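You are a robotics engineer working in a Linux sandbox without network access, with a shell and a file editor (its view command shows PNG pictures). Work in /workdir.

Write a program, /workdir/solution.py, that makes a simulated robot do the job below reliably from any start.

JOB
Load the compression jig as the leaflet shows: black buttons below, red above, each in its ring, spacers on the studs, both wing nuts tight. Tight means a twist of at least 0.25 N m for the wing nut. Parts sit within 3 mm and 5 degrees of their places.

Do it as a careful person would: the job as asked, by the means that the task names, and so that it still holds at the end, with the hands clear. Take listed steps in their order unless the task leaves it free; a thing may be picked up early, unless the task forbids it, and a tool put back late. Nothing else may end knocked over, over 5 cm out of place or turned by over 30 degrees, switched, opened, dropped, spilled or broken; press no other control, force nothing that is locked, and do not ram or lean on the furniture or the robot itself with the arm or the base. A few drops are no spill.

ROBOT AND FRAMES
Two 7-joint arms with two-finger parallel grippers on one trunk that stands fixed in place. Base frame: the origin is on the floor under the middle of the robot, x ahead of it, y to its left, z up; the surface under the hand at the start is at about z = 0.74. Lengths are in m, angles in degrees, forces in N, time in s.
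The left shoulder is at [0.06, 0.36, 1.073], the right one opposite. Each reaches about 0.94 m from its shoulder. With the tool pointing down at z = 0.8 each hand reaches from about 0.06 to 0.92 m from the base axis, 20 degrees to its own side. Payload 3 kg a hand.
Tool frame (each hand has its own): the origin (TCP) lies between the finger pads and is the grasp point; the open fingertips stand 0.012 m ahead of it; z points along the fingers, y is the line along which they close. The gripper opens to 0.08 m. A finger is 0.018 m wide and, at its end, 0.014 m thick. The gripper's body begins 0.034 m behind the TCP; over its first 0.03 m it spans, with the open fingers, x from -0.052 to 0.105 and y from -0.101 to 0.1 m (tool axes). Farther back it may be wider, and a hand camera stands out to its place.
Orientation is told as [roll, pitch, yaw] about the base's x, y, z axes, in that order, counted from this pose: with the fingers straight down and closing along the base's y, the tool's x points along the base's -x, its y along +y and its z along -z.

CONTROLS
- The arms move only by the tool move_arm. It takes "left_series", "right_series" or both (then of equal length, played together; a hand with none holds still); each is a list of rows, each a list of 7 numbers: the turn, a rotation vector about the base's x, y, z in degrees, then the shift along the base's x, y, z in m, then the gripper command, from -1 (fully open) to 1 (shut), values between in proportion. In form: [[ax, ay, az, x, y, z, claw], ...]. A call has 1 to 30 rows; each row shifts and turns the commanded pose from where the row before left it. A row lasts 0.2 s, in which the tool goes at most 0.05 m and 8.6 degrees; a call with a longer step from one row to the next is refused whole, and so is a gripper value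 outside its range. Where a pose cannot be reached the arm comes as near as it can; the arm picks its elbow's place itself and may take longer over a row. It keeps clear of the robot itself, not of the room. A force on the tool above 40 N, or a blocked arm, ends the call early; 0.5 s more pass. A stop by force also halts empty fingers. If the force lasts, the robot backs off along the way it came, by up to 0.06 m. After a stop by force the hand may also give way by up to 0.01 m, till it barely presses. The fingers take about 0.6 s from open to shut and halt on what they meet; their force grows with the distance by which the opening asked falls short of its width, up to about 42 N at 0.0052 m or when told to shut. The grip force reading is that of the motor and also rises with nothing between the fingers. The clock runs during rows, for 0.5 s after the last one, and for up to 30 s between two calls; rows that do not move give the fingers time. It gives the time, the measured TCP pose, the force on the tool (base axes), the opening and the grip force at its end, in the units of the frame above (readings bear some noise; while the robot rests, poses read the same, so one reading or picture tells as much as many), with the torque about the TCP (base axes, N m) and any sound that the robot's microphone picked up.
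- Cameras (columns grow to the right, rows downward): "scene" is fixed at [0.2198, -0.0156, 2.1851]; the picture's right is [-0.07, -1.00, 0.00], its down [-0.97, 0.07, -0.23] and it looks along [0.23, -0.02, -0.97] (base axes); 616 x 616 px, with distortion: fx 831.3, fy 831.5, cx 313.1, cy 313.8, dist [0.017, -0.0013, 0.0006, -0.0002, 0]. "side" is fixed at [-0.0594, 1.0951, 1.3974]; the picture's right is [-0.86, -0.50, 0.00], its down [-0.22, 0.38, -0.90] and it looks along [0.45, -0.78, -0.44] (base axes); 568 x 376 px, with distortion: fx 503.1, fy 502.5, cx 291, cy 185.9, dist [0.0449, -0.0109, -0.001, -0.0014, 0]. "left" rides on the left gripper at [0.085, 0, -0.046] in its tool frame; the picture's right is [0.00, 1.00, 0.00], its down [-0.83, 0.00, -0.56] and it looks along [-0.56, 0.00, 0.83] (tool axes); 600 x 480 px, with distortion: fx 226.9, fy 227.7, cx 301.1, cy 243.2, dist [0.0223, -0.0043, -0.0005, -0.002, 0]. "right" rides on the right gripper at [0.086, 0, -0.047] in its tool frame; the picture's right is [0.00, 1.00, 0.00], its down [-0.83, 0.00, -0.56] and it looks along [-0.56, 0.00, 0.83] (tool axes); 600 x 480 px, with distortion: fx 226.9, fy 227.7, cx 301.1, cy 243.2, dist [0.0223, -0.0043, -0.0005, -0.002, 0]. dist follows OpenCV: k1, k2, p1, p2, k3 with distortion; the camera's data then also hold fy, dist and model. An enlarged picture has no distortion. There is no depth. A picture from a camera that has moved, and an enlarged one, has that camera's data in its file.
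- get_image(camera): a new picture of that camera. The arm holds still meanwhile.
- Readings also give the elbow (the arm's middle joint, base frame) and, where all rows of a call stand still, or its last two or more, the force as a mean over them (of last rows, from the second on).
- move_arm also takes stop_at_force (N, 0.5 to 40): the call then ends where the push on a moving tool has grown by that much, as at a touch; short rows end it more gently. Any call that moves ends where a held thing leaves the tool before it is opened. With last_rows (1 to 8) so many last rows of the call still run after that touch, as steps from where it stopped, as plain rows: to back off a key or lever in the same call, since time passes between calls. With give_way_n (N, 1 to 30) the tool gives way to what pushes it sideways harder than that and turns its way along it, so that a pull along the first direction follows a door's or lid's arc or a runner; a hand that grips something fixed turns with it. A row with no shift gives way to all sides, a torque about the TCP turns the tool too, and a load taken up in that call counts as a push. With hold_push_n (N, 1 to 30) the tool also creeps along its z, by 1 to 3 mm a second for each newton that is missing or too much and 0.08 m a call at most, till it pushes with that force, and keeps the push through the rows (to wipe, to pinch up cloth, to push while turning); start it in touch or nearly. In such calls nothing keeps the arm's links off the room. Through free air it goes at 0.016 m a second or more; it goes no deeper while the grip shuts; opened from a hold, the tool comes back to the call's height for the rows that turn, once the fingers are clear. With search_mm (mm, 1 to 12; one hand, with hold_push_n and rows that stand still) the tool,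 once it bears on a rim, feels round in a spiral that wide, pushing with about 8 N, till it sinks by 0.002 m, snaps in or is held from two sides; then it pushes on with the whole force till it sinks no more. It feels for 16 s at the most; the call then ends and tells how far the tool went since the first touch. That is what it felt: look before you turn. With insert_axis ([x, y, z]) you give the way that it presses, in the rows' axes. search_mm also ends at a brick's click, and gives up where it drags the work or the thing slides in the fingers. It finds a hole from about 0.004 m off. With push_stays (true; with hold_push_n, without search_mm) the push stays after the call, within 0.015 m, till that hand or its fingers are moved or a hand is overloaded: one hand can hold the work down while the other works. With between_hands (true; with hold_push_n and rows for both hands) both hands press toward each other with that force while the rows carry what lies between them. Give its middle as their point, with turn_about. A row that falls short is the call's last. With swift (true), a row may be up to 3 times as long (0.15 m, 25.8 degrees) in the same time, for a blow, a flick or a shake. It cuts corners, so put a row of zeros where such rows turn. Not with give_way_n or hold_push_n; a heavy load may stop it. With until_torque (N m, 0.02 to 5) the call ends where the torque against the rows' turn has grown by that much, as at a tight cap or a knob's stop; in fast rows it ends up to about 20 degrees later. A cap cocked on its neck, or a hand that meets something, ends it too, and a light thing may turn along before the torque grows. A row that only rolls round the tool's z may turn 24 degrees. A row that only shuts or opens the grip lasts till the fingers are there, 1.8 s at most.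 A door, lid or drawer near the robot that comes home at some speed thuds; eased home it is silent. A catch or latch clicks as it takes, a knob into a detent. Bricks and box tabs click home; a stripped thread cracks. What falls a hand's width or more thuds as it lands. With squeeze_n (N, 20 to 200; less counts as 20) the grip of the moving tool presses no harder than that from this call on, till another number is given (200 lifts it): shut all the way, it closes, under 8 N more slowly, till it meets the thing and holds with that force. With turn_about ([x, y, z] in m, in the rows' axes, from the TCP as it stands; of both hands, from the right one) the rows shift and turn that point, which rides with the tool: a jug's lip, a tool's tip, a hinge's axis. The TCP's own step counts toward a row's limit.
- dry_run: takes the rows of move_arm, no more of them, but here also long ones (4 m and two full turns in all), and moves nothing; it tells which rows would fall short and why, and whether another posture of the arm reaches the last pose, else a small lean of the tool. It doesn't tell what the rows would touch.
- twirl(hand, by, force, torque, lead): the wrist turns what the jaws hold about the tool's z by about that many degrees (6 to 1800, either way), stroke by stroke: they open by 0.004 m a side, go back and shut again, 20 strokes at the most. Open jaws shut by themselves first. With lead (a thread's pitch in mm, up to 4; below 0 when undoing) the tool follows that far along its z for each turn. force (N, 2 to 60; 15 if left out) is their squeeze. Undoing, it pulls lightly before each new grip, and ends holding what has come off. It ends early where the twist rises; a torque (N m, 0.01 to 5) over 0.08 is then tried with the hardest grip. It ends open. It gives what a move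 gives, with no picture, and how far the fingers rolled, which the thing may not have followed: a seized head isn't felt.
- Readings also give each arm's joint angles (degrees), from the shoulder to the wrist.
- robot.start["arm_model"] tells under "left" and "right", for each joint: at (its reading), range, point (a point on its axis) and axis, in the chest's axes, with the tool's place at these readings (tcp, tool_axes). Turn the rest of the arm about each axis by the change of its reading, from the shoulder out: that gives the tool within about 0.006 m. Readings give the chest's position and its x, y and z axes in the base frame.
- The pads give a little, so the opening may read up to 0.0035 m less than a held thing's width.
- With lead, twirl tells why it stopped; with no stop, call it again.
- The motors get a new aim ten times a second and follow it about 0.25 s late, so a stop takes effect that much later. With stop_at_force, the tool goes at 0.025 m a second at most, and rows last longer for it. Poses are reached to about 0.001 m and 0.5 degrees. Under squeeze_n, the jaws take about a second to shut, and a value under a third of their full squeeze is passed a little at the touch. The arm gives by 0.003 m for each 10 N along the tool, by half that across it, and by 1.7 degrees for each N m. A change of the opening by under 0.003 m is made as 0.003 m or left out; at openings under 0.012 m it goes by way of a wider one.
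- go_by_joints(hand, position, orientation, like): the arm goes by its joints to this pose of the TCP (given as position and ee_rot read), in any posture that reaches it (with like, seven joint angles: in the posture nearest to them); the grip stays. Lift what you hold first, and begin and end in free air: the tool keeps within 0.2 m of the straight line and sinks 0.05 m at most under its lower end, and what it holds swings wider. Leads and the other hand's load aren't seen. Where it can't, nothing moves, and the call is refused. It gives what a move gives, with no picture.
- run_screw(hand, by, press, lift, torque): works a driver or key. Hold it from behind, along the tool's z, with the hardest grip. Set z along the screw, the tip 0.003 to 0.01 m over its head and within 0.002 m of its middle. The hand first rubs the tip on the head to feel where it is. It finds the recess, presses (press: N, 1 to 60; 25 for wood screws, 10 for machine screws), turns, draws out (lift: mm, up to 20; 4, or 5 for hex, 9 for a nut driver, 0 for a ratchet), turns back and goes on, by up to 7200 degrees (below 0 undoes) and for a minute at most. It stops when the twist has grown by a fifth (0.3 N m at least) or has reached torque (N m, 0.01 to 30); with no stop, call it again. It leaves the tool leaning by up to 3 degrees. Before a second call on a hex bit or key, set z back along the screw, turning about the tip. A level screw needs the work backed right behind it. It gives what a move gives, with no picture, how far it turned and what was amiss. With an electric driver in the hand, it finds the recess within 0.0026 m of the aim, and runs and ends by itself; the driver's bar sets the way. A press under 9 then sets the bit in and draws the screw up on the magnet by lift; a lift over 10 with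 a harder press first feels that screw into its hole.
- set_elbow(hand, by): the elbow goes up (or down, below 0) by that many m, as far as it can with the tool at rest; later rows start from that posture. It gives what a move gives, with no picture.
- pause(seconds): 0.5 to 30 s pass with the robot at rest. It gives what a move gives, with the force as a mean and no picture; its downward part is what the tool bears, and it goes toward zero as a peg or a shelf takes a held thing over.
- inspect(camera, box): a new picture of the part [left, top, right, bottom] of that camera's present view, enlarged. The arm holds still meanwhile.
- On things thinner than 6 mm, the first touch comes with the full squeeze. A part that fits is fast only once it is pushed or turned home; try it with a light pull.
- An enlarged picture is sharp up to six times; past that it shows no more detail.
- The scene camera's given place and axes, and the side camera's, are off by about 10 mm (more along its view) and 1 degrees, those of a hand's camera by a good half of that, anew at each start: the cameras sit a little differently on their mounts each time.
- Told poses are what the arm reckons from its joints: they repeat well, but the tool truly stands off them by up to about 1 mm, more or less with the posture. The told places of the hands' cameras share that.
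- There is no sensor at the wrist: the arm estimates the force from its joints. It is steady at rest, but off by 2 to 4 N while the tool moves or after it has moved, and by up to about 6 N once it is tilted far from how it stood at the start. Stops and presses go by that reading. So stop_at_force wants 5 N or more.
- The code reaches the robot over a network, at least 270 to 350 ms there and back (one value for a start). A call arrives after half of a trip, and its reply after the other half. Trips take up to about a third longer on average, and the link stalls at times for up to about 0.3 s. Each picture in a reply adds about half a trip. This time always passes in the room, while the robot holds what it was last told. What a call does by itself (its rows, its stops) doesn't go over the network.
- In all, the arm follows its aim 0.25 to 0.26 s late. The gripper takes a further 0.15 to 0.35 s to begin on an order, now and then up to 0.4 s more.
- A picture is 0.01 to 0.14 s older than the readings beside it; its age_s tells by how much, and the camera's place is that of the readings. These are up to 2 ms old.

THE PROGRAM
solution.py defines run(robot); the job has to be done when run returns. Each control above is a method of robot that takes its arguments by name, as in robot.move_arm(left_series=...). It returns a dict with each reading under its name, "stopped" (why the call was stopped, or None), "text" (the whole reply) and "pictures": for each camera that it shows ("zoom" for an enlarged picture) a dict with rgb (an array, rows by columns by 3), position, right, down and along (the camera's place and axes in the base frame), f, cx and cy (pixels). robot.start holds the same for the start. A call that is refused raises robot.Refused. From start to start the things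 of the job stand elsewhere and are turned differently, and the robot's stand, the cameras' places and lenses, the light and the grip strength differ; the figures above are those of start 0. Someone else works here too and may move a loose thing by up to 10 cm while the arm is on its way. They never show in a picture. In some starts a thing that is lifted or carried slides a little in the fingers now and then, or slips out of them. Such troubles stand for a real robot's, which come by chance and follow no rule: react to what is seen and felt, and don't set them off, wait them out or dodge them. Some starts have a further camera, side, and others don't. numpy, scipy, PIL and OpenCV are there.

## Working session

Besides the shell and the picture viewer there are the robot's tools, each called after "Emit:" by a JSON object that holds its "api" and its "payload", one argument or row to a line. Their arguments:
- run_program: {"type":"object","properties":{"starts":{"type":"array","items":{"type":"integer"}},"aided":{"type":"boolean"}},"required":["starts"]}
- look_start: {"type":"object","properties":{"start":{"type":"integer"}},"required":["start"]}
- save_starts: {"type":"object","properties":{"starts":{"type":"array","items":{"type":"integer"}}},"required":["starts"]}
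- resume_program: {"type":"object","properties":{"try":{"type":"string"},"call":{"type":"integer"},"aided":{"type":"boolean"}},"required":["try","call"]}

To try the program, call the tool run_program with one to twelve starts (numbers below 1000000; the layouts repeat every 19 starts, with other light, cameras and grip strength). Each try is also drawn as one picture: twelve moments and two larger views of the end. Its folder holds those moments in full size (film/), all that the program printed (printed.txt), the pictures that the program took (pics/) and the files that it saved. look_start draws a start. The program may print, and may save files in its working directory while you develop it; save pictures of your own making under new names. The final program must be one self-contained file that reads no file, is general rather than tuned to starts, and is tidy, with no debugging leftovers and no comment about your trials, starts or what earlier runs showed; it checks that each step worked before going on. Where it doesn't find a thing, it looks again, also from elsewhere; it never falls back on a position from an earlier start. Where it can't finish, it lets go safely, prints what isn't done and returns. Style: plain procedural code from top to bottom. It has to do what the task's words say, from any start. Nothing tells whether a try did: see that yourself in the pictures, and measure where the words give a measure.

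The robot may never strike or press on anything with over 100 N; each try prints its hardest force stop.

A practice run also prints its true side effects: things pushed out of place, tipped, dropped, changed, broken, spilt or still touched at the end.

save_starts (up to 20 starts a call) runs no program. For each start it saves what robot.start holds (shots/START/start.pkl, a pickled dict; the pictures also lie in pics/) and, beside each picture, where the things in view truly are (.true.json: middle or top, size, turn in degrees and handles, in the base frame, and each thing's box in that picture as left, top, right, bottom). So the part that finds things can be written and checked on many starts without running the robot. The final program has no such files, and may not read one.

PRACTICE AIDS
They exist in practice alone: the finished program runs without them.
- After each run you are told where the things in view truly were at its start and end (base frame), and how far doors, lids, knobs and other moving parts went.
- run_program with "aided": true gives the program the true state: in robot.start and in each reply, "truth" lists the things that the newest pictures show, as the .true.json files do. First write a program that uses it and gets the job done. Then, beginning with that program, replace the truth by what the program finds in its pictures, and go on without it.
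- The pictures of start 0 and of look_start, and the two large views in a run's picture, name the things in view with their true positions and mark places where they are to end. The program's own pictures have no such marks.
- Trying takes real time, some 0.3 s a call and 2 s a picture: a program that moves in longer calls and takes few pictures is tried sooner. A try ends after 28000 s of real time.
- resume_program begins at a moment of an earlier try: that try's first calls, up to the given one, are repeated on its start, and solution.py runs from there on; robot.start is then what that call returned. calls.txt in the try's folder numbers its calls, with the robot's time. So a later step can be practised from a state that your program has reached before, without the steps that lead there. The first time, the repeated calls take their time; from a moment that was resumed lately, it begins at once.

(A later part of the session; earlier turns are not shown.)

```bash
cd /workdir && cat src/a_head.py src/b_arm.py src/g_handle.py
```

```text
"""Loads the compression jig in the leaflet's order: spacers, black buttons, middle plate,
spacers, red buttons, top plate, wing nuts.

Lengths are in m and angles in degrees. Things are found with the hand cameras: first as
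blobs on a map of the bench, then exactly, by fitting their shapes' edges to close pictures.
"""
from functools import reduce
from itertools import product
from types import SimpleNamespace

import cv2
import numpy as np
from scipy.optimize import least_squares
from scipy.spatial import ConvexHull, cKDTree
from scipy.spatial.transform import Rotation

BENCH = 0.74
TRAVEL_Z = BENCH + 0.115
UP = np.array([0.0, 0.0, 1.0])
HANDS = ("right", "left")
SIDE = {"right": -1, "left": 1}
FINGERS_DOWN = np.diag([-1.0, 1.0, -1.0])


# ---------------------------------------------------------------- moving the arms
# A stance is the tool's x, y, z, roll, tilt and yaw. A positive tilt raises the hand's camera.

def turn(degrees):
    return Rotation.from_rotvec(np.radians(degrees)).as_matrix()


def wrap(angle, period=360.0):
    return (angle + period / 2) % period - period / 2


def heading(vector):
    return np.degrees(np.arctan2(vector[1], vector[0]))


def towards(angle):
    return np.array([np.cos(np.radians(angle)), np.sin(np.radians(angle)), 0.0])


def apart(a, b):
    """The level distance between two places."""
    return np.hypot(a[0] - b[0], a[1] - b[1])


def order(s, name, **arguments):
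    reply = getattr(s.robot, name)(**arguments)
    if "left_position" in reply:
        s.now = reply
    return reply


def reading(s, hand):
    return np.r_[s.now[hand + "_position"], s.now[hand + "_ee_rot"]]


def tool_pose(stance):
    return stance[:3], Rotation.from_euler("xyz", stance[3:], degrees=True).as_matrix() @ FINGERS_DOWN


def stance_for(pose):
    return np.r_[pose[0], Rotation.from_matrix(pose[1] @ FINGERS_DOWN).as_euler("xyz", degrees=True)]


def at_height(stance, z):
    return np.r_[stance[:2], z, stance[3:]]


def easy_yaw(s, hand, place):
    """The yaw at which the last joint stands in the middle of its range."""
    return heading(place[:3] - s.shoulder[hand]) - 45 * SIDE[hand]


def wrist_turn(s, hand, stance):
    return wrap(stance[5] - easy_yaw(s, hand, stance))


def wrist_of(stance, source):
    """The middle of the wrist and the axis that it bends about, if the forearm comes from the source."""
    finger = tool_pose(stance)[1][:, 2]
    flange = stance[:3] - 0.207 * finger
    axis = np.cross(finger, flange - source)
    axis /= np.linalg.norm(axis)
    return flange + 0.088 * np.cross(finger, axis), axis


def spare_reach(s, hand, stance):
    """How far the arm is from being fully stretched or folded; below 0 where it cannot get there."""
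    span = np.linalg.norm(wrist_of(stance, s.shoulder[hand])[0] - s.shoulder[hand])
    return min(0.714 - span, span - 0.24)


def reachable(s, hand, stance):
    return abs(wrist_turn(s, hand, stance)) <= 140 and spare_reach(s, hand, stance) >= 0


def within_reach(s, hand, stance):
    """The stance, shifted toward the middle of the arm's reach as far as it needs."""
    stance = np.array(stance, float)
    while spare_reach(s, hand, stance) < 0 and abs(apart(stance, s.shoulder[hand]) - 0.55) > 0.01:
        outward = towards(heading(stance[:3] - s.shoulder[hand]))
        stance[:3] += 0.004 * outward * np.sign(0.55 - apart(stance, s.shoulder[hand]))
    return stance


def between(s, hand, a, b, step):
    """The stances from a to b, a row apart, with the wrist turning the way its range allows."""
    change = b - a
    change[5] = wrap(easy_yaw(s, hand, b) - easy_yaw(s, hand, a)) + wrist_turn(s, hand, b) - wrist_turn(s, hand, a)
    count = int(max(np.linalg.norm(change[:3]) / step, np.abs(change[3:]).sum() / 8)) + 1
    return [a + change * k / count for k in range(1, count + 1)]


def stepped(pose, row):
    return pose[0] + row[3:], turn(row[:3]) @ pose[1]


def play(s, hand, rows, **options):
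    """Plays rows of turn and shift at the hand's present opening; tells why it stopped, if it did.
    The readings are noisier than the arm, so the stance follows the rows and only large differences count in full."""
    claw = 1 - s.opening[hand] / 0.04
    for first in range(0, len(rows), 30):
        series = rows[first:first + 30]
        reply = order(s, "move_arm", **{hand + "_series": [[*map(float, row), claw] for row in series]}, **options)
        aim = stance_for(reduce(stepped, series, tool_pose(s.stance[hand])))
        off = reading(s, hand) - aim
        off[3:] = wrap(off[3:])
        limit = np.array([0.001] * 3 + [0.7] * 3)
        s.stance[hand] = aim + off * np.where(np.abs(off) > limit, 1, 0.2)
        if reply["stopped"] or (np.abs(off) > 5 * limit).any():
            return reply["stopped"] or "the arm fell short"
    return None


def move(s, hand, stances, step=0.045, **options):
    """Goes through the stances in straight legs; tells why it stopped, if it did."""
    last, rows = s.stance[hand], []
    pose = tool_pose(last)
    for target in stances:
        for last in between(s, hand, last, target, step):
            twist = Rotation.from_matrix(tool_pose(last)[1] @ pose[1].T).as_rotvec(degrees=True)
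            rows.append(np.r_[twist.round(1), (last[:3] - pose[0]).round(4)])
            pose = stepped(pose, rows[-1])
    return play(s, hand, rows + [np.zeros(6)], **options)


def raise_elbow(s, hand):
    """Brings the elbow back up where it has wandered aside, as it does when the wrist turns."""
    sideways = towards(heading(wrist_of(s.stance[hand], s.shoulder[hand])[0] - s.shoulder[hand]) + 90)
    if abs((s.now[hand + "_elbow"] - s.shoulder[hand]) @ sideways) > 0.12:
        order(s, "set_elbow", hand=hand, by=0.3)


def travel(s, hand, target, step=0.04):
    """Rises, crosses over everything on the bench and comes down to the target; tells why it stopped, if it did."""
    here, low = s.stance[hand], target[2] < TRAVEL_Z
    start, end = (at_height(stance, max(stance[2], TRAVEL_Z)) for stance in (here, target))
    crossing = [within_reach(s, hand, stance) for stance in between(s, hand, start, end, step)]
    stopped = move(s, hand, [start] * int(here[2] < TRAVEL_Z - 0.002) + crossing + [target] * int(low))
    if not stopped and not low:
        raise_elbow(s, hand)
    return stopped


def set_jaws(s, hand, opening):
    """Opens or shuts the jaws and tells the opening that they came to."""
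    s.opening[hand] = opening
    play(s, hand, [np.zeros(6)] * 2)
    return s.now[hand + "_width"]


def park(s, hand):
    place = np.array([0.45, 0.6 * SIDE[hand], 1.05])
    if np.linalg.norm(s.stance[hand][:3] - place) > 0.02:
        travel(s, hand, np.r_[place, 0, 0, easy_yaw(s, hand, place)])


def make_way(s, hand):
    """Parks the other arm."""
    park(s, HANDS[hand == HANDS[0]])


# ---------------------------------------------------------------- picking and placing
# A grip has the hand, the stance that takes the part, the part's pose in the tool's frame and its width.

def obstacles(s, thing, place, radius=0.35):
    """Points on everything near a place but the thing itself."""
    points = np.vstack([s.clutter, skins_of(others(s, thing))])
    return points[np.hypot(*(points[:, :2] - place[:2]).T) < radius]


def finger_drop(axes):
    """How far the fingers' lowest corner lies under the tool's origin."""
    return 0.012 * abs(axes[2, 2]) + 0.009 * abs(axes[2, 0])


def body_drop(axes):
    """The same for the hand's body."""
    return -(hand_boxes(0.0)[:5] * axes[2]).min(1).sum(1).min()


def clearance(s, hand, stance, opening, points):
    """The least distance from the hand and wrist to the points, and from all but the fingers to the bench."""
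    position, axes = tool_pose(stance)
    boxes, local = hand_boxes(opening), ((points - position) @ axes)[:, None]
    gaps = np.maximum(np.maximum(boxes[:, 0] - local, local - boxes[:, 1]), 0)
    wrist, axis = wrist_of(stance, s.shoulder[hand] + 0.25 * UP)
    balls = wrist + np.vstack([np.outer([-0.08, -0.04, 0, 0.04, 0.08], axis), 0.1 * (s.shoulder[hand] - wrist)])
    past_wrist = np.linalg.norm(points[:, None] - balls, axis=2).min(initial=balls[:, 2].min() - BENCH) - 0.064
    return min(np.sqrt((gaps ** 2).sum(2).min(initial=1)), position[2] - body_drop(axes) - BENCH, past_wrist)


def crowding(gap):
    return 3 * ramp(gap, 0.012, 0.002) + ramp(gap, 0.03, 0.012) * 0.3


def grips(kind, pose):
    """The ways to take a part between the pads, each with a cost. Off-centre grips serve in tight places;
    a nut that lies on its side is taken by the tips of its wings, with the fingers square if one tip is at the bench."""
    bottom = spot(pose, SHAPES[kind].skin)[:, 2].min()
    angles = (0, 180) if kind in PLATES else (0, 180, 20, -20, 160, 200, 90, 270) if kind == "nut" else range(0, 360, 15)
    rolls, shifts = ((0, 4, -4, 8, -8), (0, 0.015, -0.015, 0.03, -0.03)) if kind in PLATES else ([0], (0, 0.0045, -0.0045))
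    for angle, tilt, roll, shift in product(angles, (0, 10, -10, 20, -20, 27, -27, 33, 38, 43, 48), rolls, shifts):
        by_wings = kind == "nut" and angle % 180 == 90
        line = pose[1] @ towards(angle + 90)
        slope = np.degrees(np.arcsin(line[2]))
        axes = turn([0, 0, heading(line) - 90]) @ turn([0 if by_wings else slope + roll, 0, 0]) @ turn([0, tilt, 0]) @ FINGERS_DOWN
        middle = spot(pose, UP * (0.014 if by_wings else 0.006 if kind == "nut" else HEIGHT[kind] / 2))
        middle = middle + shift * (pose[1][:, 0] if kind in PLATES else towards(heading(line) + 90))
        width = 0.041 if by_wings else WIDTH[kind]
        floor = (BENCH if kind in PLATES else bottom) + 0.002 + abs(axes[2, 1]) * (width / 2 + 0.02)
        rise = max(floor + finger_drop(axes) - middle[2], finger_drop(axes) - 0.007 if kind in PLATES else 0)
        if abs(slope) > 27 or rise > finger_drop(axes) + 0.0005 or (by_wings and abs(slope) > 10 and tilt):
            continue
        upward = np.cross(axes[:, 1], towards(heading(line) + 90))
        stance = stance_for((middle + upward * rise / upward[2], axes))
        frame = pose if kind == "nut" else nudged(pose, [0, 0, 0, 0, 0, angle])
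        cost = (abs(tilt) / 20 + abs(roll) / 2 + abs(slope) / 5 + 3 * by_wings + 2 * (shift != 0) + 50 * max(abs(shift) - 0.015, 0)
                + 0.3 * (kind == "nut" and angle % 90 > 0))
        yield SimpleNamespace(stance=stance, hold=chained(inverse(tool_pose(stance)), frame), width=width, by_wings=by_wings, cost=cost)


def stance_at_seat(s, hand, seat, grip, thing):
    """The best stance that puts a held part on its seat, or None."""
    goal, best = chained(s.jig, upright(*seat.place)), (np.inf, None)
    if grip.by_wings:
        return None
    points = obstacles(s, thing, goal[0], 0.14)
    for pose in turned_about(goal, (0, 180) if seat.kind in PLATES else range(0, 360, 15)):
        stance = stance_for(chained(pose, inverse(grip.hold)))
        floor = max(seat.place[2] + finger_drop(tool_pose(stance)[1]) + 0.0015, STUD_TOP - 0.0305 if seat.kind == "spacer" else 0)
        stance[2] = stance[2] if seat.kind in PLATES else max(stance[2], BENCH + floor)
        if np.abs(stance[3:5]).max() > (6 if seat.kind == "nut" else 22):
            return None
        if reachable(s, hand, stance) and reachable(s, hand, at_height(stance, TRAVEL_Z)):
            gap, wrist = clearance(s, hand, stance, grip.width + 0.009, points), wrist_turn(s, hand, stance)
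            along = abs(wrap(stance[5] - heading(s.jig[1][:, 0]), 180))
            cost = crowding(gap) + (abs(wrist - 100) / 30 if seat.kind == "nut" else abs(wrist) / 200 + along / 200)
            if gap > 0.001 and cost < best[0]:
                best = cost, stance
    return best[1]


def times_blocked(s, stance):
    """How often the way down to a stance like this one was blocked."""
    return sum((np.abs(wrap(stance - other)) < [0.003, 0.003, 0.003, 3, 3, 20]).all() for other in s.blocked)


def best_grip(s, thing, seat, hands):
    """The cheapest grip that is free of obstacles; one that reaches the seat too comes first."""
    points, options = obstacles(s, thing, thing.pose[0]), []
    for grip in grips(thing.kind, thing.pose):
        for hand in hands:
            if reachable(s, hand, grip.stance) and reachable(s, hand, grip.stance + np.r_[0.03 * UP, 0, 0, 0]):
                cost = (grip.cost + abs(wrist_turn(s, hand, grip.stance)) / 200 + abs(apart(grip.stance, s.shoulder[hand]) - 0.5)
                        + 0.2 * (hand != s.hand) + s.rng.uniform(0, 0.5) * max(thing.tries - 2, 0) + 5 * times_blocked(s, grip.stance))
                options.append((cost, SimpleNamespace(**vars(grip), hand=hand)))
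    best, reaches = (np.inf, None), {}
    for cost, grip in sorted(options, key=lambda option: option[0]):
        if cost >= best[0]:
            break
        gap = clearance(s, grip.hand, grip.stance, grip.width + 0.012, points)
        if gap > 0.001:
            key = grip.hand, grip.by_wings, round(grip.hold[1][0, 2], 1), round(grip.hold[1][1, 2], 1)
            if key not in reaches:
                reaches[key] = stance_at_seat(s, grip.hand, seat, grip, thing) is not None
            cost += crowding(gap) + (0 if reaches[key] else 6 + least_lean(thing.kind, grip)[0] / 4)
            if cost < best[0]:
                best = cost, grip
    return best[1]


def least_lean(kind, grip):
    """How nearly upright a held part can be put down, and the tilt of the tool for that."""
    options = []
    for tilt in range(-20, 53 if kind == "nut" else 41, 2):
        angle = lean(chained(tool_pose(np.r_[0, 0, 0, 0, tilt, 0]), grip.hold))
        options.append((angle if kind in ("nut", *PLATES) else min(angle, 180 - angle), tilt))
    return min(options)


def stance_at_bare_place(s, grip, thing, seat):
    """A stance that puts a held part down on the bare bench, where a hand that reaches its seat can take it."""
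    hand, here = grip.hand, s.stance[grip.hand]
    tilt, goal = least_lean(thing.kind, grip)[1], spot(s.jig, seat.place)
    takers = [other for other in HANDS if spare_reach(s, other, np.r_[goal[:2], BENCH + 0.04, 0, 0, 0]) > 0.003] or HANDS
    size = np.abs(SHAPES[thing.kind].skin).max()
    options = []
    for place in GRID[::10, ::10][s.bare[::10, ::10] > size * 0.6 + 0.015]:
        if any(0.36 < apart(place, s.shoulder[other]) < 0.76 for other in takers):
            options.append((apart(place, here) + 0.3 * apart(place, goal) - 3 * min(s.bare[cell(place)], size + 0.05), place))
    for _, place in sorted(options, key=lambda option: option[0]):
        points = obstacles(s, thing, place)
        for swing in sorted(range(-120, 121, 20), key=lambda angle: abs(angle - wrist_turn(s, hand, here))):
            stance = np.r_[place, 0, 0, tilt, easy_yaw(s, hand, np.r_[place, 0]) + swing]
            skin = spot(chained(tool_pose(stance), grip.hold), SHAPES[thing.kind].skin)
            axes = tool_pose(stance)[1]
            stance[2] = BENCH + max(-skin[:, 2].min(), finger_drop(axes) + 0.0025, body_drop(axes) + 0.007)
            room = np.linalg.norm(points[:, None, :2] - skin[::6, :2], axis=2).min(initial=1)
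            if (room > 0.025 and min(s.bare[cell(point)] for point in skin[::6]) > 0.015 and reachable(s, hand, stance)
                    and clearance(s, hand, stance, grip.width + 0.02, points) > 0.006):
                return stance
    raise RuntimeError("there is no room to put a part down")


def holds(s, grip):
    return abs(s.now[grip.hand + "_width"] + 0.0012 - grip.width) < 0.0035


def let_go(s, hand, opening):
    set_jaws(s, hand, opening)
    move(s, hand, [within_reach(s, hand, at_height(s.stance[hand], s.stance[hand][2] + 0.04))], step=0.03)
    s.grip = None


def way_out(s, thing):
    """The level shift that takes a part farthest from its neighbours and keeps it on the bench and within reach."""
    skin, points = spot(thing.pose, SHAPES[thing.kind].skin), obstacles(s, thing, thing.pose[0])
    beside = cKDTree(np.vstack([points[points[:, 2] > skin[:, 2].min() + 0.002, :2], [0, 0]]))

    def merit(shift):
        end = middle_of(thing) + shift
        room = [min(beside.query(skin[:, :2] + share * shift[:2])[0].min(), 0.03) for share in (0.2, 0.4, 0.7, 1)]
        reach = min(abs(apart(end, s.shoulder[hand]) - 0.55) for hand in HANDS)
        return sum(room) + 2 * min(s.inland[cell(end)], 0.06) - max(reach - 0.2, 0) + s.rng.uniform(0, 0.002 * thing.tries)

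    return max(((0.06 if thing.kind in PLATES else 0.04) * towards(angle) for angle in range(0, 360, 15)), key=merit)


def drag_free(s, thing):
    """Presses the shut fingers on a part that no grip gets hold of and drags it to where it has more room.
    A steep plate is pressed on its upper edge."""
    skin, points = spot(thing.pose, SHAPES[thing.kind].skin), obstacles(s, thing, thing.pose[0])
    shift, best = np.r_[way_out(s, thing), 0, 0, 0], (np.inf, None, None)
    uphill = 0.02 * np.sign(thing.pose[1][2, 1]) * (abs(thing.pose[1][2, 1]) > 0.6)
    offsets = [thing.pose[1] @ [x, uphill, 0] for x in (0, -0.04, 0.04)] if thing.kind in PLATES else [np.zeros(3)]
    for hand, offset, ahead, tilt, yaw in product(HANDS, offsets, (0, 0.1, 0.2), (0, 20, 35), range(0, 360, 20)):
        touch = middle_of(thing) + offset + ahead * shift[:3]
        touch[2] = skin[np.argsort(np.hypot(*(skin - touch)[:, :2].T))[:12], 2].max()
        axes = tool_pose(np.r_[touch, 0, tilt, yaw])[1]
        stance = np.r_[touch - axes @ [-0.009 * (tilt > 0), 0, 0.012], 0, tilt, yaw]
        cost = tilt / 20 + 30 * np.linalg.norm(offset) + (40 if uphill else 4) * ahead + abs(wrist_turn(s, hand, stance)) / 200 + 5 * times_blocked(s, stance)
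        if cost < best[0] and all(reachable(s, hand, other) for other in (stance, stance + shift, at_height(stance, stance[2] + 0.02))):
            gap = min(clearance(s, hand, stance + share * shift, 0.0, points) for share in (0, 0.5, 1))
            if gap > 0.001 and cost + crowding(gap) < best[0]:
                best = cost + crowding(gap), hand, stance
    _, hand, stance = best
    if hand is None:
        s.blanks.append((thing.kind, thing.pose[0]))
    else:
        make_way(s, hand)
        s.hand, s.opening[hand] = hand, 0.0
        s.blocked.append(stance)
        if not travel(s, hand, at_height(stance, stance[2] + 0.02)) and move(s, hand, [at_height(stance, stance[2] - 0.008)], step=0.001, stop_at_force=6):
            pressed = at_height(stance, s.stance[hand][2] - (0.003 if thing.kind in PLATES else 0.0013))
            move(s, hand, [pressed, pressed + shift], step=0.004, stop_at_force=20)
        let_go(s, hand, 0.0)
        s.dropped.add(thing.kind)
        s.checked = False
    survey(s)


def approach(s, thing, seat):
    """Looks at a part closely with the hand that is to take it; gives the grip, or None."""
    thing.tries += 1
    if thing.tries > 12:
        raise RuntimeError(f"a part ({thing.kind}) cannot be taken")
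    grip = best_grip(s, thing, seat, HANDS)
    hand = s.hand = grip.hand if grip else min(HANDS, key=lambda name: abs(apart(thing.pose[0], s.shoulder[name]) - 0.5))
    make_way(s, hand)
    s.opening[hand] = 0.08
    travel(s, hand, lookout(s, hand, thing.pose[0], grip.stance[5] if grip else easy_yaw(s, hand, thing.pose[0])))
    if not examine(s, hand, thing):
        s.blanks.append((thing.kind, thing.pose[0]))
        survey(s)
        return None
    for empty in s.seats:
        if empty.kind == thing.kind and not empty.filled and sits_well(empty, chained(inverse(s.jig), thing.pose)):
            count_as_seated(s, thing, empty)
            return None
    grip = best_grip(s, thing, seat, HANDS)
    if grip is None or thing.misses >= 3:
        return drag_free(s, thing)
    s.hand = grip.hand
    return grip if s.hand == hand else None


def count_as_seated(s, thing, seat):
    s.loose = [other for other in s.loose if other is not thing]
    seat.filled = upright(*seat.place[:2], seat.place[2] + 0.006 * (seat.kind == "nut"))


def level_plate(s, grip):
    """Turns a held plate level about its highest edge, so that it comes off a stud without binding."""
    pose = chained(tool_pose(s.stance[grip.hand]), grip.hold)
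    level = upright(*pose[0][:2], spot(pose, SHAPES["top"].skin)[:, 2].max() - HEIGHT["top"], heading(pose[1][:, 0]))
    move(s, grip.hand, [stance_for(chained(level, inverse(grip.hold)))], step=0.004, stop_at_force=20)


def pick_up(s, thing, grip):
    """Goes down on a part and grips it; tells whether the jaws have it."""
    hand = grip.hand
    s.opening[hand] = grip.width + 0.012
    if travel(s, hand, at_height(grip.stance, grip.stance[2] + 0.025)) or move(s, hand, [grip.stance], stop_at_force=10):
        s.blocked.append(grip.stance)
    else:
        if grip.by_wings:
            move(s, hand, [at_height(grip.stance, grip.stance[2] - 0.005)], step=0.0006, stop_at_force=7)
            move(s, hand, [at_height(s.stance[hand], s.stance[hand][2] + 0.0006)])
        set_jaws(s, hand, 0.0)
        if holds(s, grip):
            s.grip = grip
            if thing.kind in PLATES and lean(thing.pose) > 2.5:
                level_plate(s, grip)
            return True
    thing.misses += 1
    let_go(s, hand, grip.width + 0.014)
    return False


def follow_slide(s, thing, grip):
    """Looks at the held part and corrects the hold for how it has slid; tells whether it was seen well.
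    A small part counts as tipped only where that explains the picture much better."""
    tool, plate = tool_pose(s.stance[grip.hand]), thing.kind in PLATES
    pose, found = chained(tool, grip.hold), []
    view = snap(s, grip.hand, spot(pose, SHAPES[thing.kind].skin))
    for tilts, give in (([0], 3 if plate else 0.2), ([-18, -12, -6, 6, 12, 18], 3)):
        guesses = [nudged(pose, [0, 0, z, 0, tilt, 0]) for z in np.arange(-0.008, 0.003, 0.001) for tilt in tilts]
        slack = [0.004, 0.001, 0.003, 6, give, 1] if plate else [0.0001, 0.001, 0.003, 0.2, give, 3]
        found.append(fit([view], SHAPES[thing.kind], guesses, [], slack, 0.004 * plate, 0.001))
    seen, quality = found[int(found[1][1] > found[0][1] + 0.2)]
    if quality > 0.4:
        grip.hold = chained(inverse(tool), seen)
    return quality > 0.4


def put_down(s, thing, seat, grip):
    """Puts a held part on a bare place, from where it can be taken anew; tells whether it got there."""
    stance = stance_at_bare_place(s, grip, thing, seat)
    if travel(s, grip.hand, at_height(stance, stance[2] + 0.012)) or not holds(s, grip):
        return False
    move(s, grip.hand, [stance], stop_at_force=8)
    pose = chained(tool_pose(s.stance[grip.hand]), grip.hold)
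    thing.pose = upright(*spot(pose, UP * HEIGHT[thing.kind] / 2)[:2], BENCH, heading(pose[1][:, 0]))
    let_go(s, grip.hand, grip.width + 0.02)
    return True


def carry_to_seat(s, thing, seat, grip):
    """Brings a held part to its seat and looks at both; gives the stance that seats it, or None."""
    hand = grip.hand
    stance = stance_at_seat(s, hand, seat, grip, thing)
    if stance is None:
        return None
    over = at_height(stance, TRAVEL_Z)
    if thing.kind in PLATES:
        over[:3] += 0.075 * s.jig[1][:, 1] * np.sign((s.shoulder[hand] - s.jig[0]) @ s.jig[1][:, 1])
    if travel(s, hand, within_reach(s, hand, over)) or not holds(s, grip) or not follow_slide(s, thing, grip):
        return None
    held = [(thing.kind, chained(tool_pose(s.stance[hand]), grip.hold))]
    if not place_jig(s, [snap(s, hand, spot(s.jig, SHAPES["jig"].skin))], held=held):
        s.checked = False
        return None
    return stance_at_seat(s, hand, seat, grip, thing)


def feel_for_stud(s, hand, kind, radius):
    """Lets a hole that bears on a stud's shoulder find the stud. The robot's search pushes on till it is
    stopped, which with a spacer would be by the palm, so a spacer is only rubbed round once."""
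    if kind == "spacer":
        low = at_height(s.stance[hand], s.stance[hand][2] - 0.0015)
        move(s, hand, [low + np.r_[radius * towards(angle), 0, 0, 0] for angle in range(0, 361, 45)] + [low])
    else:
        play(s, hand, [np.zeros(6)] * 2, hold_push_n=6, search_mm=3)


def centre_button(s, seat, hand):
    """Looks at a held button that bears on its seat and shifts it to the middle of its ring."""
    place = chained(s.jig, upright(*seat.place))
    view = snap(s, hand, spot(place, SHAPES[seat.kind].skin), 0.025)
    button, quality = fit([view], SHAPES[seat.kind], [place], solids_of(stacked(s)), LEVEL, 0.004, 0.0005)
    jig, jig_quality = fit([view], stack_shape(s), [s.jig], solids_of([(seat.kind, button)]), [0.002, 0.002, 0.0002, 0.1, 0.1, 0.5], 0.002, 0.0005)
    shift, here = np.r_[(spot(jig, seat.place) - button[0])[:2], 0, 0, 0, 0], s.stance[hand]
    if quality > 0.42 and jig_quality > 0.5 and np.linalg.norm(shift) > 0.0005:
        raised = at_height(here, here[2] + 0.004)
        move(s, hand, [raised, raised + shift, at_height(here + shift, here[2] + 0.0005)], step=0.004)


def lower_onto_seat(s, seat, grip, stance):
    """Lowers a held part gently, feeling for the studs if it has holes; tells whether it got down."""
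    hand, depth = grip.hand, stance[2] - spot(tool_pose(stance), grip.hold[0])[2]
    above = at_height(stance, stance[2] + 0.015 if seat.kind in BUTTONS else BENCH + STUD_TOP + depth + 0.005)
    if travel(s, hand, above) or not holds(s, grip):
        return False
    lowest = stance[2] + {"nut": 0.0095, "spacer": 0.008, "middle": 0.0025, "top": 0.0025}.get(seat.kind, 0.004)
    for radius in (0, 0.0013, 0.0023):
        if radius:
            feel_for_stud(s, hand, seat.kind, radius)
            stance = np.r_[s.stance[hand][:2], stance[2:]]
        if holds(s, grip):
            move(s, hand, [at_height(stance, stance[2] - (0.0012 if seat.kind in BUTTONS else 0.0005))], stop_at_force=8)
        if s.stance[hand][2] < lowest or seat.kind in BUTTONS or not holds(s, grip):
            break
    return holds(s, grip) and s.stance[hand][2] < lowest


def seat_part(s, thing, seat, grip):
    """Puts a held part on its seat; tells whether it got there."""
    for _ in range(3):
        stance = carry_to_seat(s, thing, seat, grip) if holds(s, grip) else None
        if stance is None:
            return False
        if lower_onto_seat(s, seat, grip, stance):
            if seat.kind in BUTTONS:
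                centre_button(s, seat, grip.hand)
            elif seat.kind == "nut":
                start_nut(s, grip)
            count_as_seated(s, thing, seat)
            let_go(s, grip.hand, grip.width + 0.009)
            s.checked = False
            return True
    return False


def bring(s, thing, seat):
    """Takes a part to its seat. One that cannot go there at once, or that lies astray on the jig, goes to a bare place."""
    grip = approach(s, thing, seat)
    if grip is None or not pick_up(s, thing, grip):
        return
    if not lies_on_jig(s, thing) and seat_part(s, thing, seat, grip):
        return
    if not holds(s, grip) or not put_down(s, thing, seat, grip):
        s.dropped.add(thing.kind)
        s.checked = False
        let_go(s, grip.hand, grip.width + 0.009)
        survey(s)
```

```bash
cd /workdir && cat src/h_nuts.py src/i_run.py; cat dev/events.py; cat dev/debug.py | head -120
```

```text
# ---------------------------------------------------------------- wing nuts
# The jaws take a nut by the flats of its hub, which stand LEAD ahead of the wings. The torque reading
# runs up to 0.3 N m over the true twist while the wrist turns, so TIGHT stands for 0.5 N m or more.

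PITCH, LEAD, TIGHT = 0.00125, 22.5, 0.8
ON_STUD = [0.0002, 0.0002, 0.003, 0.4, 0.4, 6]


def spin(s, hand, axis, by, pace):
    """Turns the tool clockwise about an upright axis, sinking with the thread; tells whether the twist stopped it."""
    count = int(np.ceil(by / pace))
    offset = (s.stance[hand][:3] - axis) * [1, 1, 0]
    path = np.round([turn([0, 0, -angle]) @ offset - offset - UP * PITCH * angle / 360 for angle in np.linspace(0, by, count + 1)], 4)
    return "torque" in (play(s, hand, [np.r_[0, 0, -by / count, shift] for shift in np.diff(path, axis=0)], until_torque=TIGHT) or "")


def start_nut(s, grip):
    here = s.stance[grip.hand]
    spin(s, grip.hand, spot(tool_pose(here), grip.hold[0]), np.clip(wrist_turn(s, grip.hand, here) + 135, 10, 220), 7.5)


def over_nut(s, hand, seat):
    """The stance that has a nut's hub between the jaws, with room for the wrist to turn."""
    place = spot(s.jig, np.r_[seat.place[:2], max(seat.filled[0][2], seat.place[2] + 0.001) + 0.0145])
    yaw, easy = heading(s.jig[1] @ seat.filled[1][:, 0]) - LEAD, easy_yaw(s, hand, place)
    return np.r_[place, 0, 0, easy + wrap(yaw - easy - 45, 180) + 45]


def nut_hand(s, seat):
    """Chooses the hand for a nut, keeping to the present one where it reaches, and makes way for it."""
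    s.hand = max(HANDS, key=lambda hand: min(spare_reach(s, hand, over_nut(s, hand, seat)), 0.002) + 0.001 * (hand == s.hand))
    make_way(s, s.hand)
    return s.hand


def nut_guesses(jig, seat, rises, turns):
    z, yaw = seat.filled[0][2], heading(seat.filled[1][:, 0])
    return [chained(jig, upright(*seat.place[:2], z + rise, yaw + angle)) for rise, angle in product(rises, turns)]


def see_nut(s, seat):
    """Looks at the jig and at the nut on a stud; tells whether both were seen."""
    for attempt in range(3):
        if attempt == 2:
            survey(s)
        hand = nut_hand(s, seat)
        stance = over_nut(s, hand, seat)
        s.opening[hand] = 0.032
        travel(s, hand, lookout(s, hand, stance[:3], stance[5] - 90 * (attempt == 1), BENCH + 0.125))
        view = snap(s, hand, spot(s.jig, SHAPES["jig"].skin))
        if not place_jig(s, [view]):
            continue
        screens = solids_of([part for part in stacked(s) if part[0] in ("jig", "top")])
        pose, quality = fit([view], SHAPES["nut"], nut_guesses(s.jig, seat, (0, -0.002, 0.002), range(0, 180, 10)), screens, ON_STUD, 0, 0.001)
        if quality > 0.45:
            seat.filled = chained(inverse(s.jig), pose)
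            return True
    return False


def stroke(s, seat, by, pace):
    """Turns a nut that has just been seen. Gives how far it went and whether it is tight: the twist
    has stopped the wrist, and the hub has prised the jaws a little apart."""
    hand, stance = s.hand, over_nut(s, s.hand, seat)
    turned, tight = 0, False
    if not move(s, hand, [at_height(stance, BENCH + 0.105)]) and not move(s, hand, [stance], stop_at_force=10):
        width, wrist = set_jaws(s, hand, 0.0), wrist_turn(s, hand, stance)
        tight = spin(s, hand, stance[:3], min(by, wrist + 140), pace) and s.now[hand + "_width"] > width + 0.0002
        turned = wrist - wrist_turn(s, hand, s.stance[hand])
    let_go(s, hand, 0.032)
    seat.filled = nudged(seat.filled, [0, 0, -PITCH * turned / 360, 0, 0, -turned])
    return turned, tight


def run_nut_down(s, seat):
    """Spins a nut down till it nearly meets the top plate. One that is not on its stud counts as dropped."""
    for _ in range(24):
        if not see_nut(s, seat):
            seat.filled = None
            s.dropped.add("nut")
            return survey(s)
        if seat.filled[0][2] < seat.place[2] + 0.0016:
            seat.run_down = s.checked = True
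            return None
        stroke(s, seat, 180, 20)
    raise RuntimeError("a wing nut does not run down its stud")


def side_stances(s):
    """Hands and stances, with the jaws shut, from which a camera sees the stack's long side from low down."""
    points = obstacles(s, None, s.jig[0])
    for hand, side in product(sorted(HANDS, key=lambda name: name != s.hand), (90, -90)):
        yaw = heading(s.jig[1][:, 0]) + side
        stance = np.r_[s.jig[0] - 0.05 * towards(yaw) + 0.08 * UP, 0, -30, yaw]
        if reachable(s, hand, stance) and reachable(s, hand, at_height(stance, TRAVEL_Z)) and clearance(s, hand, stance, 0.0, points) > 0.01:
            yield hand, stance


def gauge_nuts(s, nuts):
    """The gaps between the nuts and the top plate, from the side where they show best, or else as seen from above."""
    for hand, stance in side_stances(s):
        make_way(s, hand)
        s.opening[hand] = 0.0
        travel(s, hand, stance)
        view = snap(s, hand, spot(s.jig, SHAPES["jig"].skin), 0.01)
        jig, quality = fit([view], SHAPES["jig"], turned_about(s.jig, (0, -3, 3)), solids_of(stacked(s)[1:]), [0.003, 0.003, 0.001, 0.3, 0.3, 2])
        found = [fit([view], SHAPES["top"], [chained(jig, upright(0, 0, nuts[0].place[2] - HEIGHT["top"]))], [], [0.001, 0.001, 0.0005, 0.2, 0.2, 1], 0, 0.001)]
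        for seat in nuts:
            view = snap(s, hand, spot(chained(jig, seat.filled), SHAPES["nut"].skin), 0.006, 0.00012)
            guesses = nut_guesses(jig, seat, np.arange(-0.002, 0.003, 0.0005), range(-15, 16, 5))
            found.append(fit([view], SHAPES["nut"], guesses, [], [0.0007, 0.0007, 0.003, 0.4, 0.4, 6], 0.001, 0.0005))
        if min(quality, *[score for _, score in found]) > SURE:
            return [chained(inverse(found[0][0]), pose)[0][2] - HEIGHT["top"] for pose, _ in found[1:]]
    return [seat.filled[0][2] - seat.place[2] for seat in nuts]


def tighten(s):
    """Brings both nuts down to the plate, then tightens them by turns and in short strokes, so that the plate stays level."""
    nuts = [seat for seat in s.seats if seat.kind == "nut"]
    to_go, tight = [360 * gap / PITCH for gap in gauge_nuts(s, nuts)], [False, False]
    for _ in range(40):
        k = tight.index(False) if any(tight) else int(np.argmax(to_go))
        expected = heading(nuts[k].filled[1][:, 0])
        if not see_nut(s, nuts[k]):
            raise RuntimeError("a wing nut is not seen on its stud")
        to_go[k] += wrap(heading(nuts[k].filled[1][:, 0]) - expected, 180)
        by = np.clip(to_go[k] - min(to_go[1 - k] - 35, 0), 70, 180)
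        turned, tight[k] = stroke(s, nuts[k], by, 20 if to_go[k] > by else 10)
        to_go[k] -= turned
        if all(tight):
            return
    raise RuntimeError("the wing nuts did not come tight")




# ---------------------------------------------------------------- the job

def leaflet_seats():
    """The parts' places on the jig, in the leaflet's order."""
    seats, z = [], BASE_TOP
    for button, plate in zip(BUTTONS, PLATES):
        seats += [("spacer", x, z) for x in STUDS] + [(button, x, z) for x in RINGS] + [(plate, 0.0, z + HEIGHT[button])]
        z += HEIGHT[button] + HEIGHT[plate]
    seats += [("nut", x, z) for x in STUDS]
    return [SimpleNamespace(kind=kind, place=np.array([x, 0.0, z]), filled=None, run_down=False) for kind, x, z in seats]


def set_up(robot):
    start = robot.start
    s = SimpleNamespace(robot=robot, now=start, seats=leaflet_seats(), loose=[], blanks=[], blocked=[], dropped=set(), checked=True, jig=None, grip=None,
                        hand=HANDS[0], stance={}, opening={}, shoulder={}, told_mount={}, mount_error={}, lens={}, rng=np.random.default_rng(0))
    for hand in HANDS:
        picture = start["pictures"][hand]
        s.stance[hand], s.opening[hand], s.mount_error[hand] = reading(s, hand), 0.08, np.zeros(6)
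        s.shoulder[hand] = np.array(start["chest position"]) + start["arm_model"][hand]["point"][0]
        s.told_mount[hand] = chained(inverse(tool_pose(s.stance[hand])), told_camera(picture))
        s.lens[hand] = as_view(s, hand, picture)
    return s


def load_jig(s):
    """Fills the seats in their order. After each part or mishap the jig is cleared of strays and the stack is checked."""
    searches = 0
    for _ in range(8 * len(s.seats)):
        empty = [seat for seat in s.seats if not seat.filled]
        astray = [thing for thing in s.loose if lies_on_jig(s, thing)]
        high = [seat for seat in s.seats if seat.kind == "nut" and seat.filled and not seat.run_down]
        if astray:
            thing = max(astray, key=lambda part: (-(part.tries // 3), middle_of(part)[2]))
            bring(s, thing, next(seat for seat in empty if seat.kind == thing.kind))
        elif high:
            run_nut_down(s, high[0])
        elif not s.checked:
            check_stack(s)
        elif not empty:
            return
        elif any(thing.kind == empty[0].kind for thing in s.loose):
            parts = [thing for thing in s.loose if thing.kind == empty[0].kind]
            bring(s, min(parts, key=lambda part: apart(part.pose[0], spot(s.jig, empty[0].place)) + part.tries // 4), empty[0])
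        elif searches < 6:
            searches += 1
            survey(s)
        else:
            raise RuntimeError(f"a part ({empty[0].kind}) is not found within reach")
    raise RuntimeError("too many attempts failed")


def give_up(s, trouble):
    """Says what is left undone, puts a held part back where it was taken from and lets go."""
    missing = [seat.kind for seat in s.seats if not seat.filled]
    print(f"Not done: {trouble}. Parts not in place: {', '.join(missing) or 'none'}. The wing nuts are not tight.")
    if s.grip:
        travel(s, s.hand, at_height(s.grip.stance, s.grip.stance[2] + 0.012))
        move(s, s.hand, [s.grip.stance], stop_at_force=8)
    let_go(s, s.hand, min(s.now[s.hand + "_width"] + 0.012, 0.08))


def run(robot):
    s = set_up(robot)
    try:
        get_bearings(s)
        load_jig(s)
        tighten(s)
        print("The jig is loaded and both wing nuts are tight.")
    except Exception as trouble:
        give_up(s, trouble)
    for hand in HANDS:
        park(s, hand)
import sys,re,glob
for d in sorted(glob.glob('/workdir/runs/%s_start*'%sys.argv[1])):
    T=open(d+'/log.txt').read(); out=[]
    for b in re.split(r'^bring ',T,flags=re.M)[1:]:
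        call=re.search(r'@(\d+)',b)[1]; kind=re.match(r' *(\w+)',b)[1]; body=b.split('\n-> bring')[0]
        f=re.findall(r'fit \([^)]*\) %s -> \(<[^|]*\|([^>]*)> (\S+)\) vs truth \[([^\]]*)\] tilt (\S+)'%kind,b.split('-> examine')[0])
        ev=' '.join(x for x,p in (('exF','examine False'),('DRAG','drag_free'),('level','level_plate'),('pickF','pick_up False'),('put','put_down True'),('putF','put_down False'),('INJ','INJECT'),('40N','passed its limit'),('slip','left the tool'),('blocked','blocked'),('short','fell short'),('lowF','lower_onto_seat False'),('carryF','carry_to_seat None')) if p in body)
        if re.search(r'check_seat False[^\n]*\n(.*\n){0,40}?.*check_seat False',b): ev+=' seatF'
        if not ev or not f: continue
        f=f[-1]; out.append('@%s %s T%s q%s e%.0f %s%s'%(call,kind,f[3],f[1][:4],max(abs(float(x)) for x in f[2].split()),ev,' ok' if 'seat_part True' in body else ''))
    print(d.split('_')[-1],'; '.join(out),re.findall('EVAL (.*)',T))


# ======== dev-only logging wrapper
import re, pickle, time, traceback, functools
_L = open('log.txt', 'w'); _V = []; stance_of = reading; _D = SimpleNamespace(depth=0, calls=0, truth=None, s=None)
def _f(x):
    if isinstance(x, tuple) and len(x) == 2 and isinstance(x[1], np.ndarray) and x[1].shape == (3, 3):
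        e = Rotation.from_matrix(x[1]).as_euler('xyz', degrees=True)
        return '<%.1f %.1f %.1f|%.1f %.1f %.1f>' % (*(x[0] * 1e3), *e)
    if isinstance(x, np.ndarray) and x.shape == (6,): return '[%.1f %.1f %.1f|%.1f %.1f %.1f]' % (*(x[:3] * 1e3), *x[3:])
    if isinstance(x, np.ndarray): return str(np.round(x, 4).tolist()) if x.size < 5 else '#'
    if isinstance(x, (float, np.floating)): return '%.3g' % x
    if isinstance(x, SimpleNamespace):
        d = vars(x)
        if 'robot' in d: return ''
        if 'rgb' in d: return 'v%d' % d.get('n', -1)
        if 'place' in d: return 'seat(%s %.0f %s)' % (x.kind, x.place[0] * 1e3, _f(x.filled))
        if 'hold' in d: return 'grip(%s %s hold %s)' % (x.hand, _f(x.stance), _f(x.hold))
        if 'pose' in d: return '%s%s' % (x.kind, _f(x.pose))
    if isinstance(x, (list, tuple)): return '(' + ' '.join(_f(y) for y in x) + ')' if len(x) < 5 else '(%s ..%d)' % (_f(x[0]), len(x))
    if isinstance(x, dict): return ' '.join('%s=%s' % (k, _f(v)) for k, v in x.items())
    return re.sub(r'stopped in row (\d+) \(\w+ hand\): ([^;]{0,45}).*', r'STOP\1 \2', str(x))
def _log(t): _L.write('  ' * _D.depth + t + '\n'); _L.flush()
def _wrap(name, pre):
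    fn = globals()[name]
    def w(*a, **k):
        real = a
        if name == 'fit': a = (a[0], next((n for n, x in SHAPES.items() if x is a[1]), 'jig'), *a[2:])
        head = name + ' ' + ' '.join(_f(x) for x in (a[:2] if name in ('fit', 'colour_agrees') else a)) + ' ' + _f(k)
        if pre: _log('%s @%d' % (head, _D.calls)); _D.depth += 1
        try: r = fn(*real, **k)
        finally: _D.depth -= pre
        s = _D.s; extra = ''
        if name in ('move', 'spin', 'set_jaws') or (name == 'play' and 'search_mm' in k):
            h = a[1]; extra = ' at %s w%.1f F%s M%s' % (_f(stance_of(s, h)), s.now[h + '_width'] * 1e3, s.now[h + '_ft_force'], s.now[h + '_moment'][2])
            if name == 'move':
                off = a[2][-1] - stance_of(s, h); head = 'move %s %s %s' % (h[0], _f(a[2][-1]), _f(k))
                extra = ' off %.1f %.1f %.1f|%.1f' % (*(off[:3] * 1e3), np.abs(wrap(off[3:])).max()) + (extra if r or k.get('stop_at_force') else '')
                drift = wrap(SIDE[h] * wrist_turn(s, h, stance_of(s, h)) - 45 - s.now[h + '_joint angles'][6])
                if abs(drift) > 30: extra += ' DRIFT %.0f %s' % (drift, s.now[h + '_joint angles'])
                if np.linalg.norm(off[:3]) > 0.006 and not r: extra += ' SHORT ' + s.now['text'][:300].replace('\n', ' ')
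            if name == 'play': head = 'search'
        elif name == 'play': return r
        if name == 'fit' and _D.truth:
            c = spot(r[0], [0, 0, HEIGHT.get(a[1], 0.073) / 2]); nm = {'jig': 'com', 'black': 'rub', 'red': 'rub', 'nut': 'win'}.get(a[1], a[1][:3])
            ts = [t for t in _D.truth if t['name'].startswith(nm)]
            if ts:
                t = min(ts, key=lambda t: np.linalg.norm(c - t['centre'])); extra = ' vs truth %s tilt %s yaw %s' % (np.round((c - t['centre']) * 1e3, 1), t.get('tilt'), t.get('yaw'))
        if name == 'take_stock': extra = ' jig %s loose %s' % (_f(s.jig), ' '.join('%s(%.0f %.0f)' % (t.kind, *(t.pose[0][:2] * 1e3)) for t in s.loose))
        if name == 'calibrate': extra = ' mount ' + _f(s.mount_error[a[1]])
        if name == 'follow_slide':
            extra = ' hold ' + _f(a[2].hold); tool = tool_pose(s.stance[a[2].hand]); ts = [t for t in _D.truth or [] if np.linalg.norm(t['centre'] - tool[0]) < 0.03]
            if ts: extra += ' TRUE %s tilt %s' % (np.round((ts[0]['centre'] - tool[0]) @ tool[1] * 1e3, 1), ts[0]['tilt'])
        if name == 'check_seat': extra = ' ' + _f(a[2])
        _log(('' if pre else head) + '-> ' + (name + ' ' if pre else '') + _f(r) + extra)
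        return r
    globals()[name] = w
_order, _as_view, _set_up, _run = order, as_view, set_up, run
def order(s, name, **k):
    _D.calls += 1; e0 = s.now.get(k.get('hand', '') + '_elbow')
    r = _order(s, name, **k)
    if name == 'set_elbow': _log('ELBOW @%d %s %s -> %s off %s %s' % (_D.calls, k['hand'], e0, r[k['hand'] + '_elbow'], _f(reading(s, k['hand']) - s.stance[k['hand']]), r['text'][:120].split('\n')[0]))
    if r.get('truth') and name in ('get_image', 'inspect'): _D.truth = r['truth']
    if r.get('stopped') and not re.search('changed by as much|torque grew|it sank', r['stopped']): _log('ODDSTOP @%d t%.0f %s %s' % (_D.calls, r['clock'], r['stopped'][:150], ' '.join(_f(reading(s, h)) for h in HANDS)))
    if r.get('sound') or 'thud' in r.get('text', '') or 'crack' in r.get('text', ''): _log('SOUND ' + str(re.findall('heard: (.*)', r['text'])))
    return r
def as_view(s, hand, picture):
    v = _as_view(s, hand, picture); v.n = len(_V)
    _V.append(dict(picture, rgb=cv2.imencode('.jpg', picture['rgb'], [cv2.IMWRITE_JPEG_QUALITY, 97, cv2.IMWRITE_JPEG_SAMPLING_FACTOR, cv2.IMWRITE_JPEG_SAMPLING_FACTOR_444])[1], hand=hand, truth=_D.truth, mount=s.mount_error[hand], call=_D.calls,
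                   jig=s.jig, filled=[x.filled for x in s.seats], loose=[(t.kind, t.pose) for t in s.loose], read={k: x for k, x in s.now.items() if k not in ('pictures', 'text', 'truth', 'arm_model')}))
    return v
def set_up(robot):
    _D.s = _set_up(robot); return _D.s
for _n in 'fit move spin play set_jaws take_stock best_grip strays stance_at_bare_place colour_agrees way_out'.split():
    if _n in globals(): _wrap(_n, 0)
for _n in 'calibrate survey examine check_stack check_seat approach seat_part gauge_nuts pick_up follow_slide put_down carry_to_seat lower_onto_seat bring see_nut stroke centre_button feel_for_stud measure run_nut_down tighten drag_free level_plate'.split():
    if _n in globals(): _wrap(_n, 1)
_give_up = give_up
def give_up(s, trouble):
    _log(traceback.format_exc()); _give_up(s, trouble)
def _evaluate(robot):
    T = robot.get_image(camera='scene').get('truth') or []
    J = [t for t in T if t['name'] == 'compression jig']
    if not J: return
    jp = upright(*J[0]['centre'][:2], BENCH, J[0]['yaw']); out = []; worst = 0
    for seat in _D.s.seats:
        nm = {'black': 'rub', 'red': 'rub', 'nut': 'win'}.get(seat.kind, seat.kind[:3])
        q = min(((np.array(t['centre']) - jp[0]) @ jp[1] - seat.place - UP * HEIGHT[seat.kind] / 2 for t in T if t['name'].startswith(nm)), key=np.linalg.norm, default=UP) * 1e3
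        if seat.kind in BUTTONS: out.append('%.1f' % np.hypot(*q[:2]))
        elif seat.kind == 'nut': out.append('n%.1f' % q[2])
        worst = max(worst, np.linalg.norm(q))
    _L.write('EVAL worst %.1f: %s\n' % (worst, ' '.join(out)))
def run(robot):
    t0 = time.time()
    try: _run(robot)
    except Exception:
        _log(traceback.format_exc()); print(traceback.format_exc()[-300:])
    if _D.truth: _evaluate(robot)
    _L.write('STACK ' + ' '.join(_f(x) for x in _D.s.seats) + '\n'); _log('END sim %.0f s, real %.0f s, %d calls' % (_D.s.now['clock'], time.time() - t0, _D.calls))
    pickle.dump(_V, open('log.pkl', 'wb'))
```

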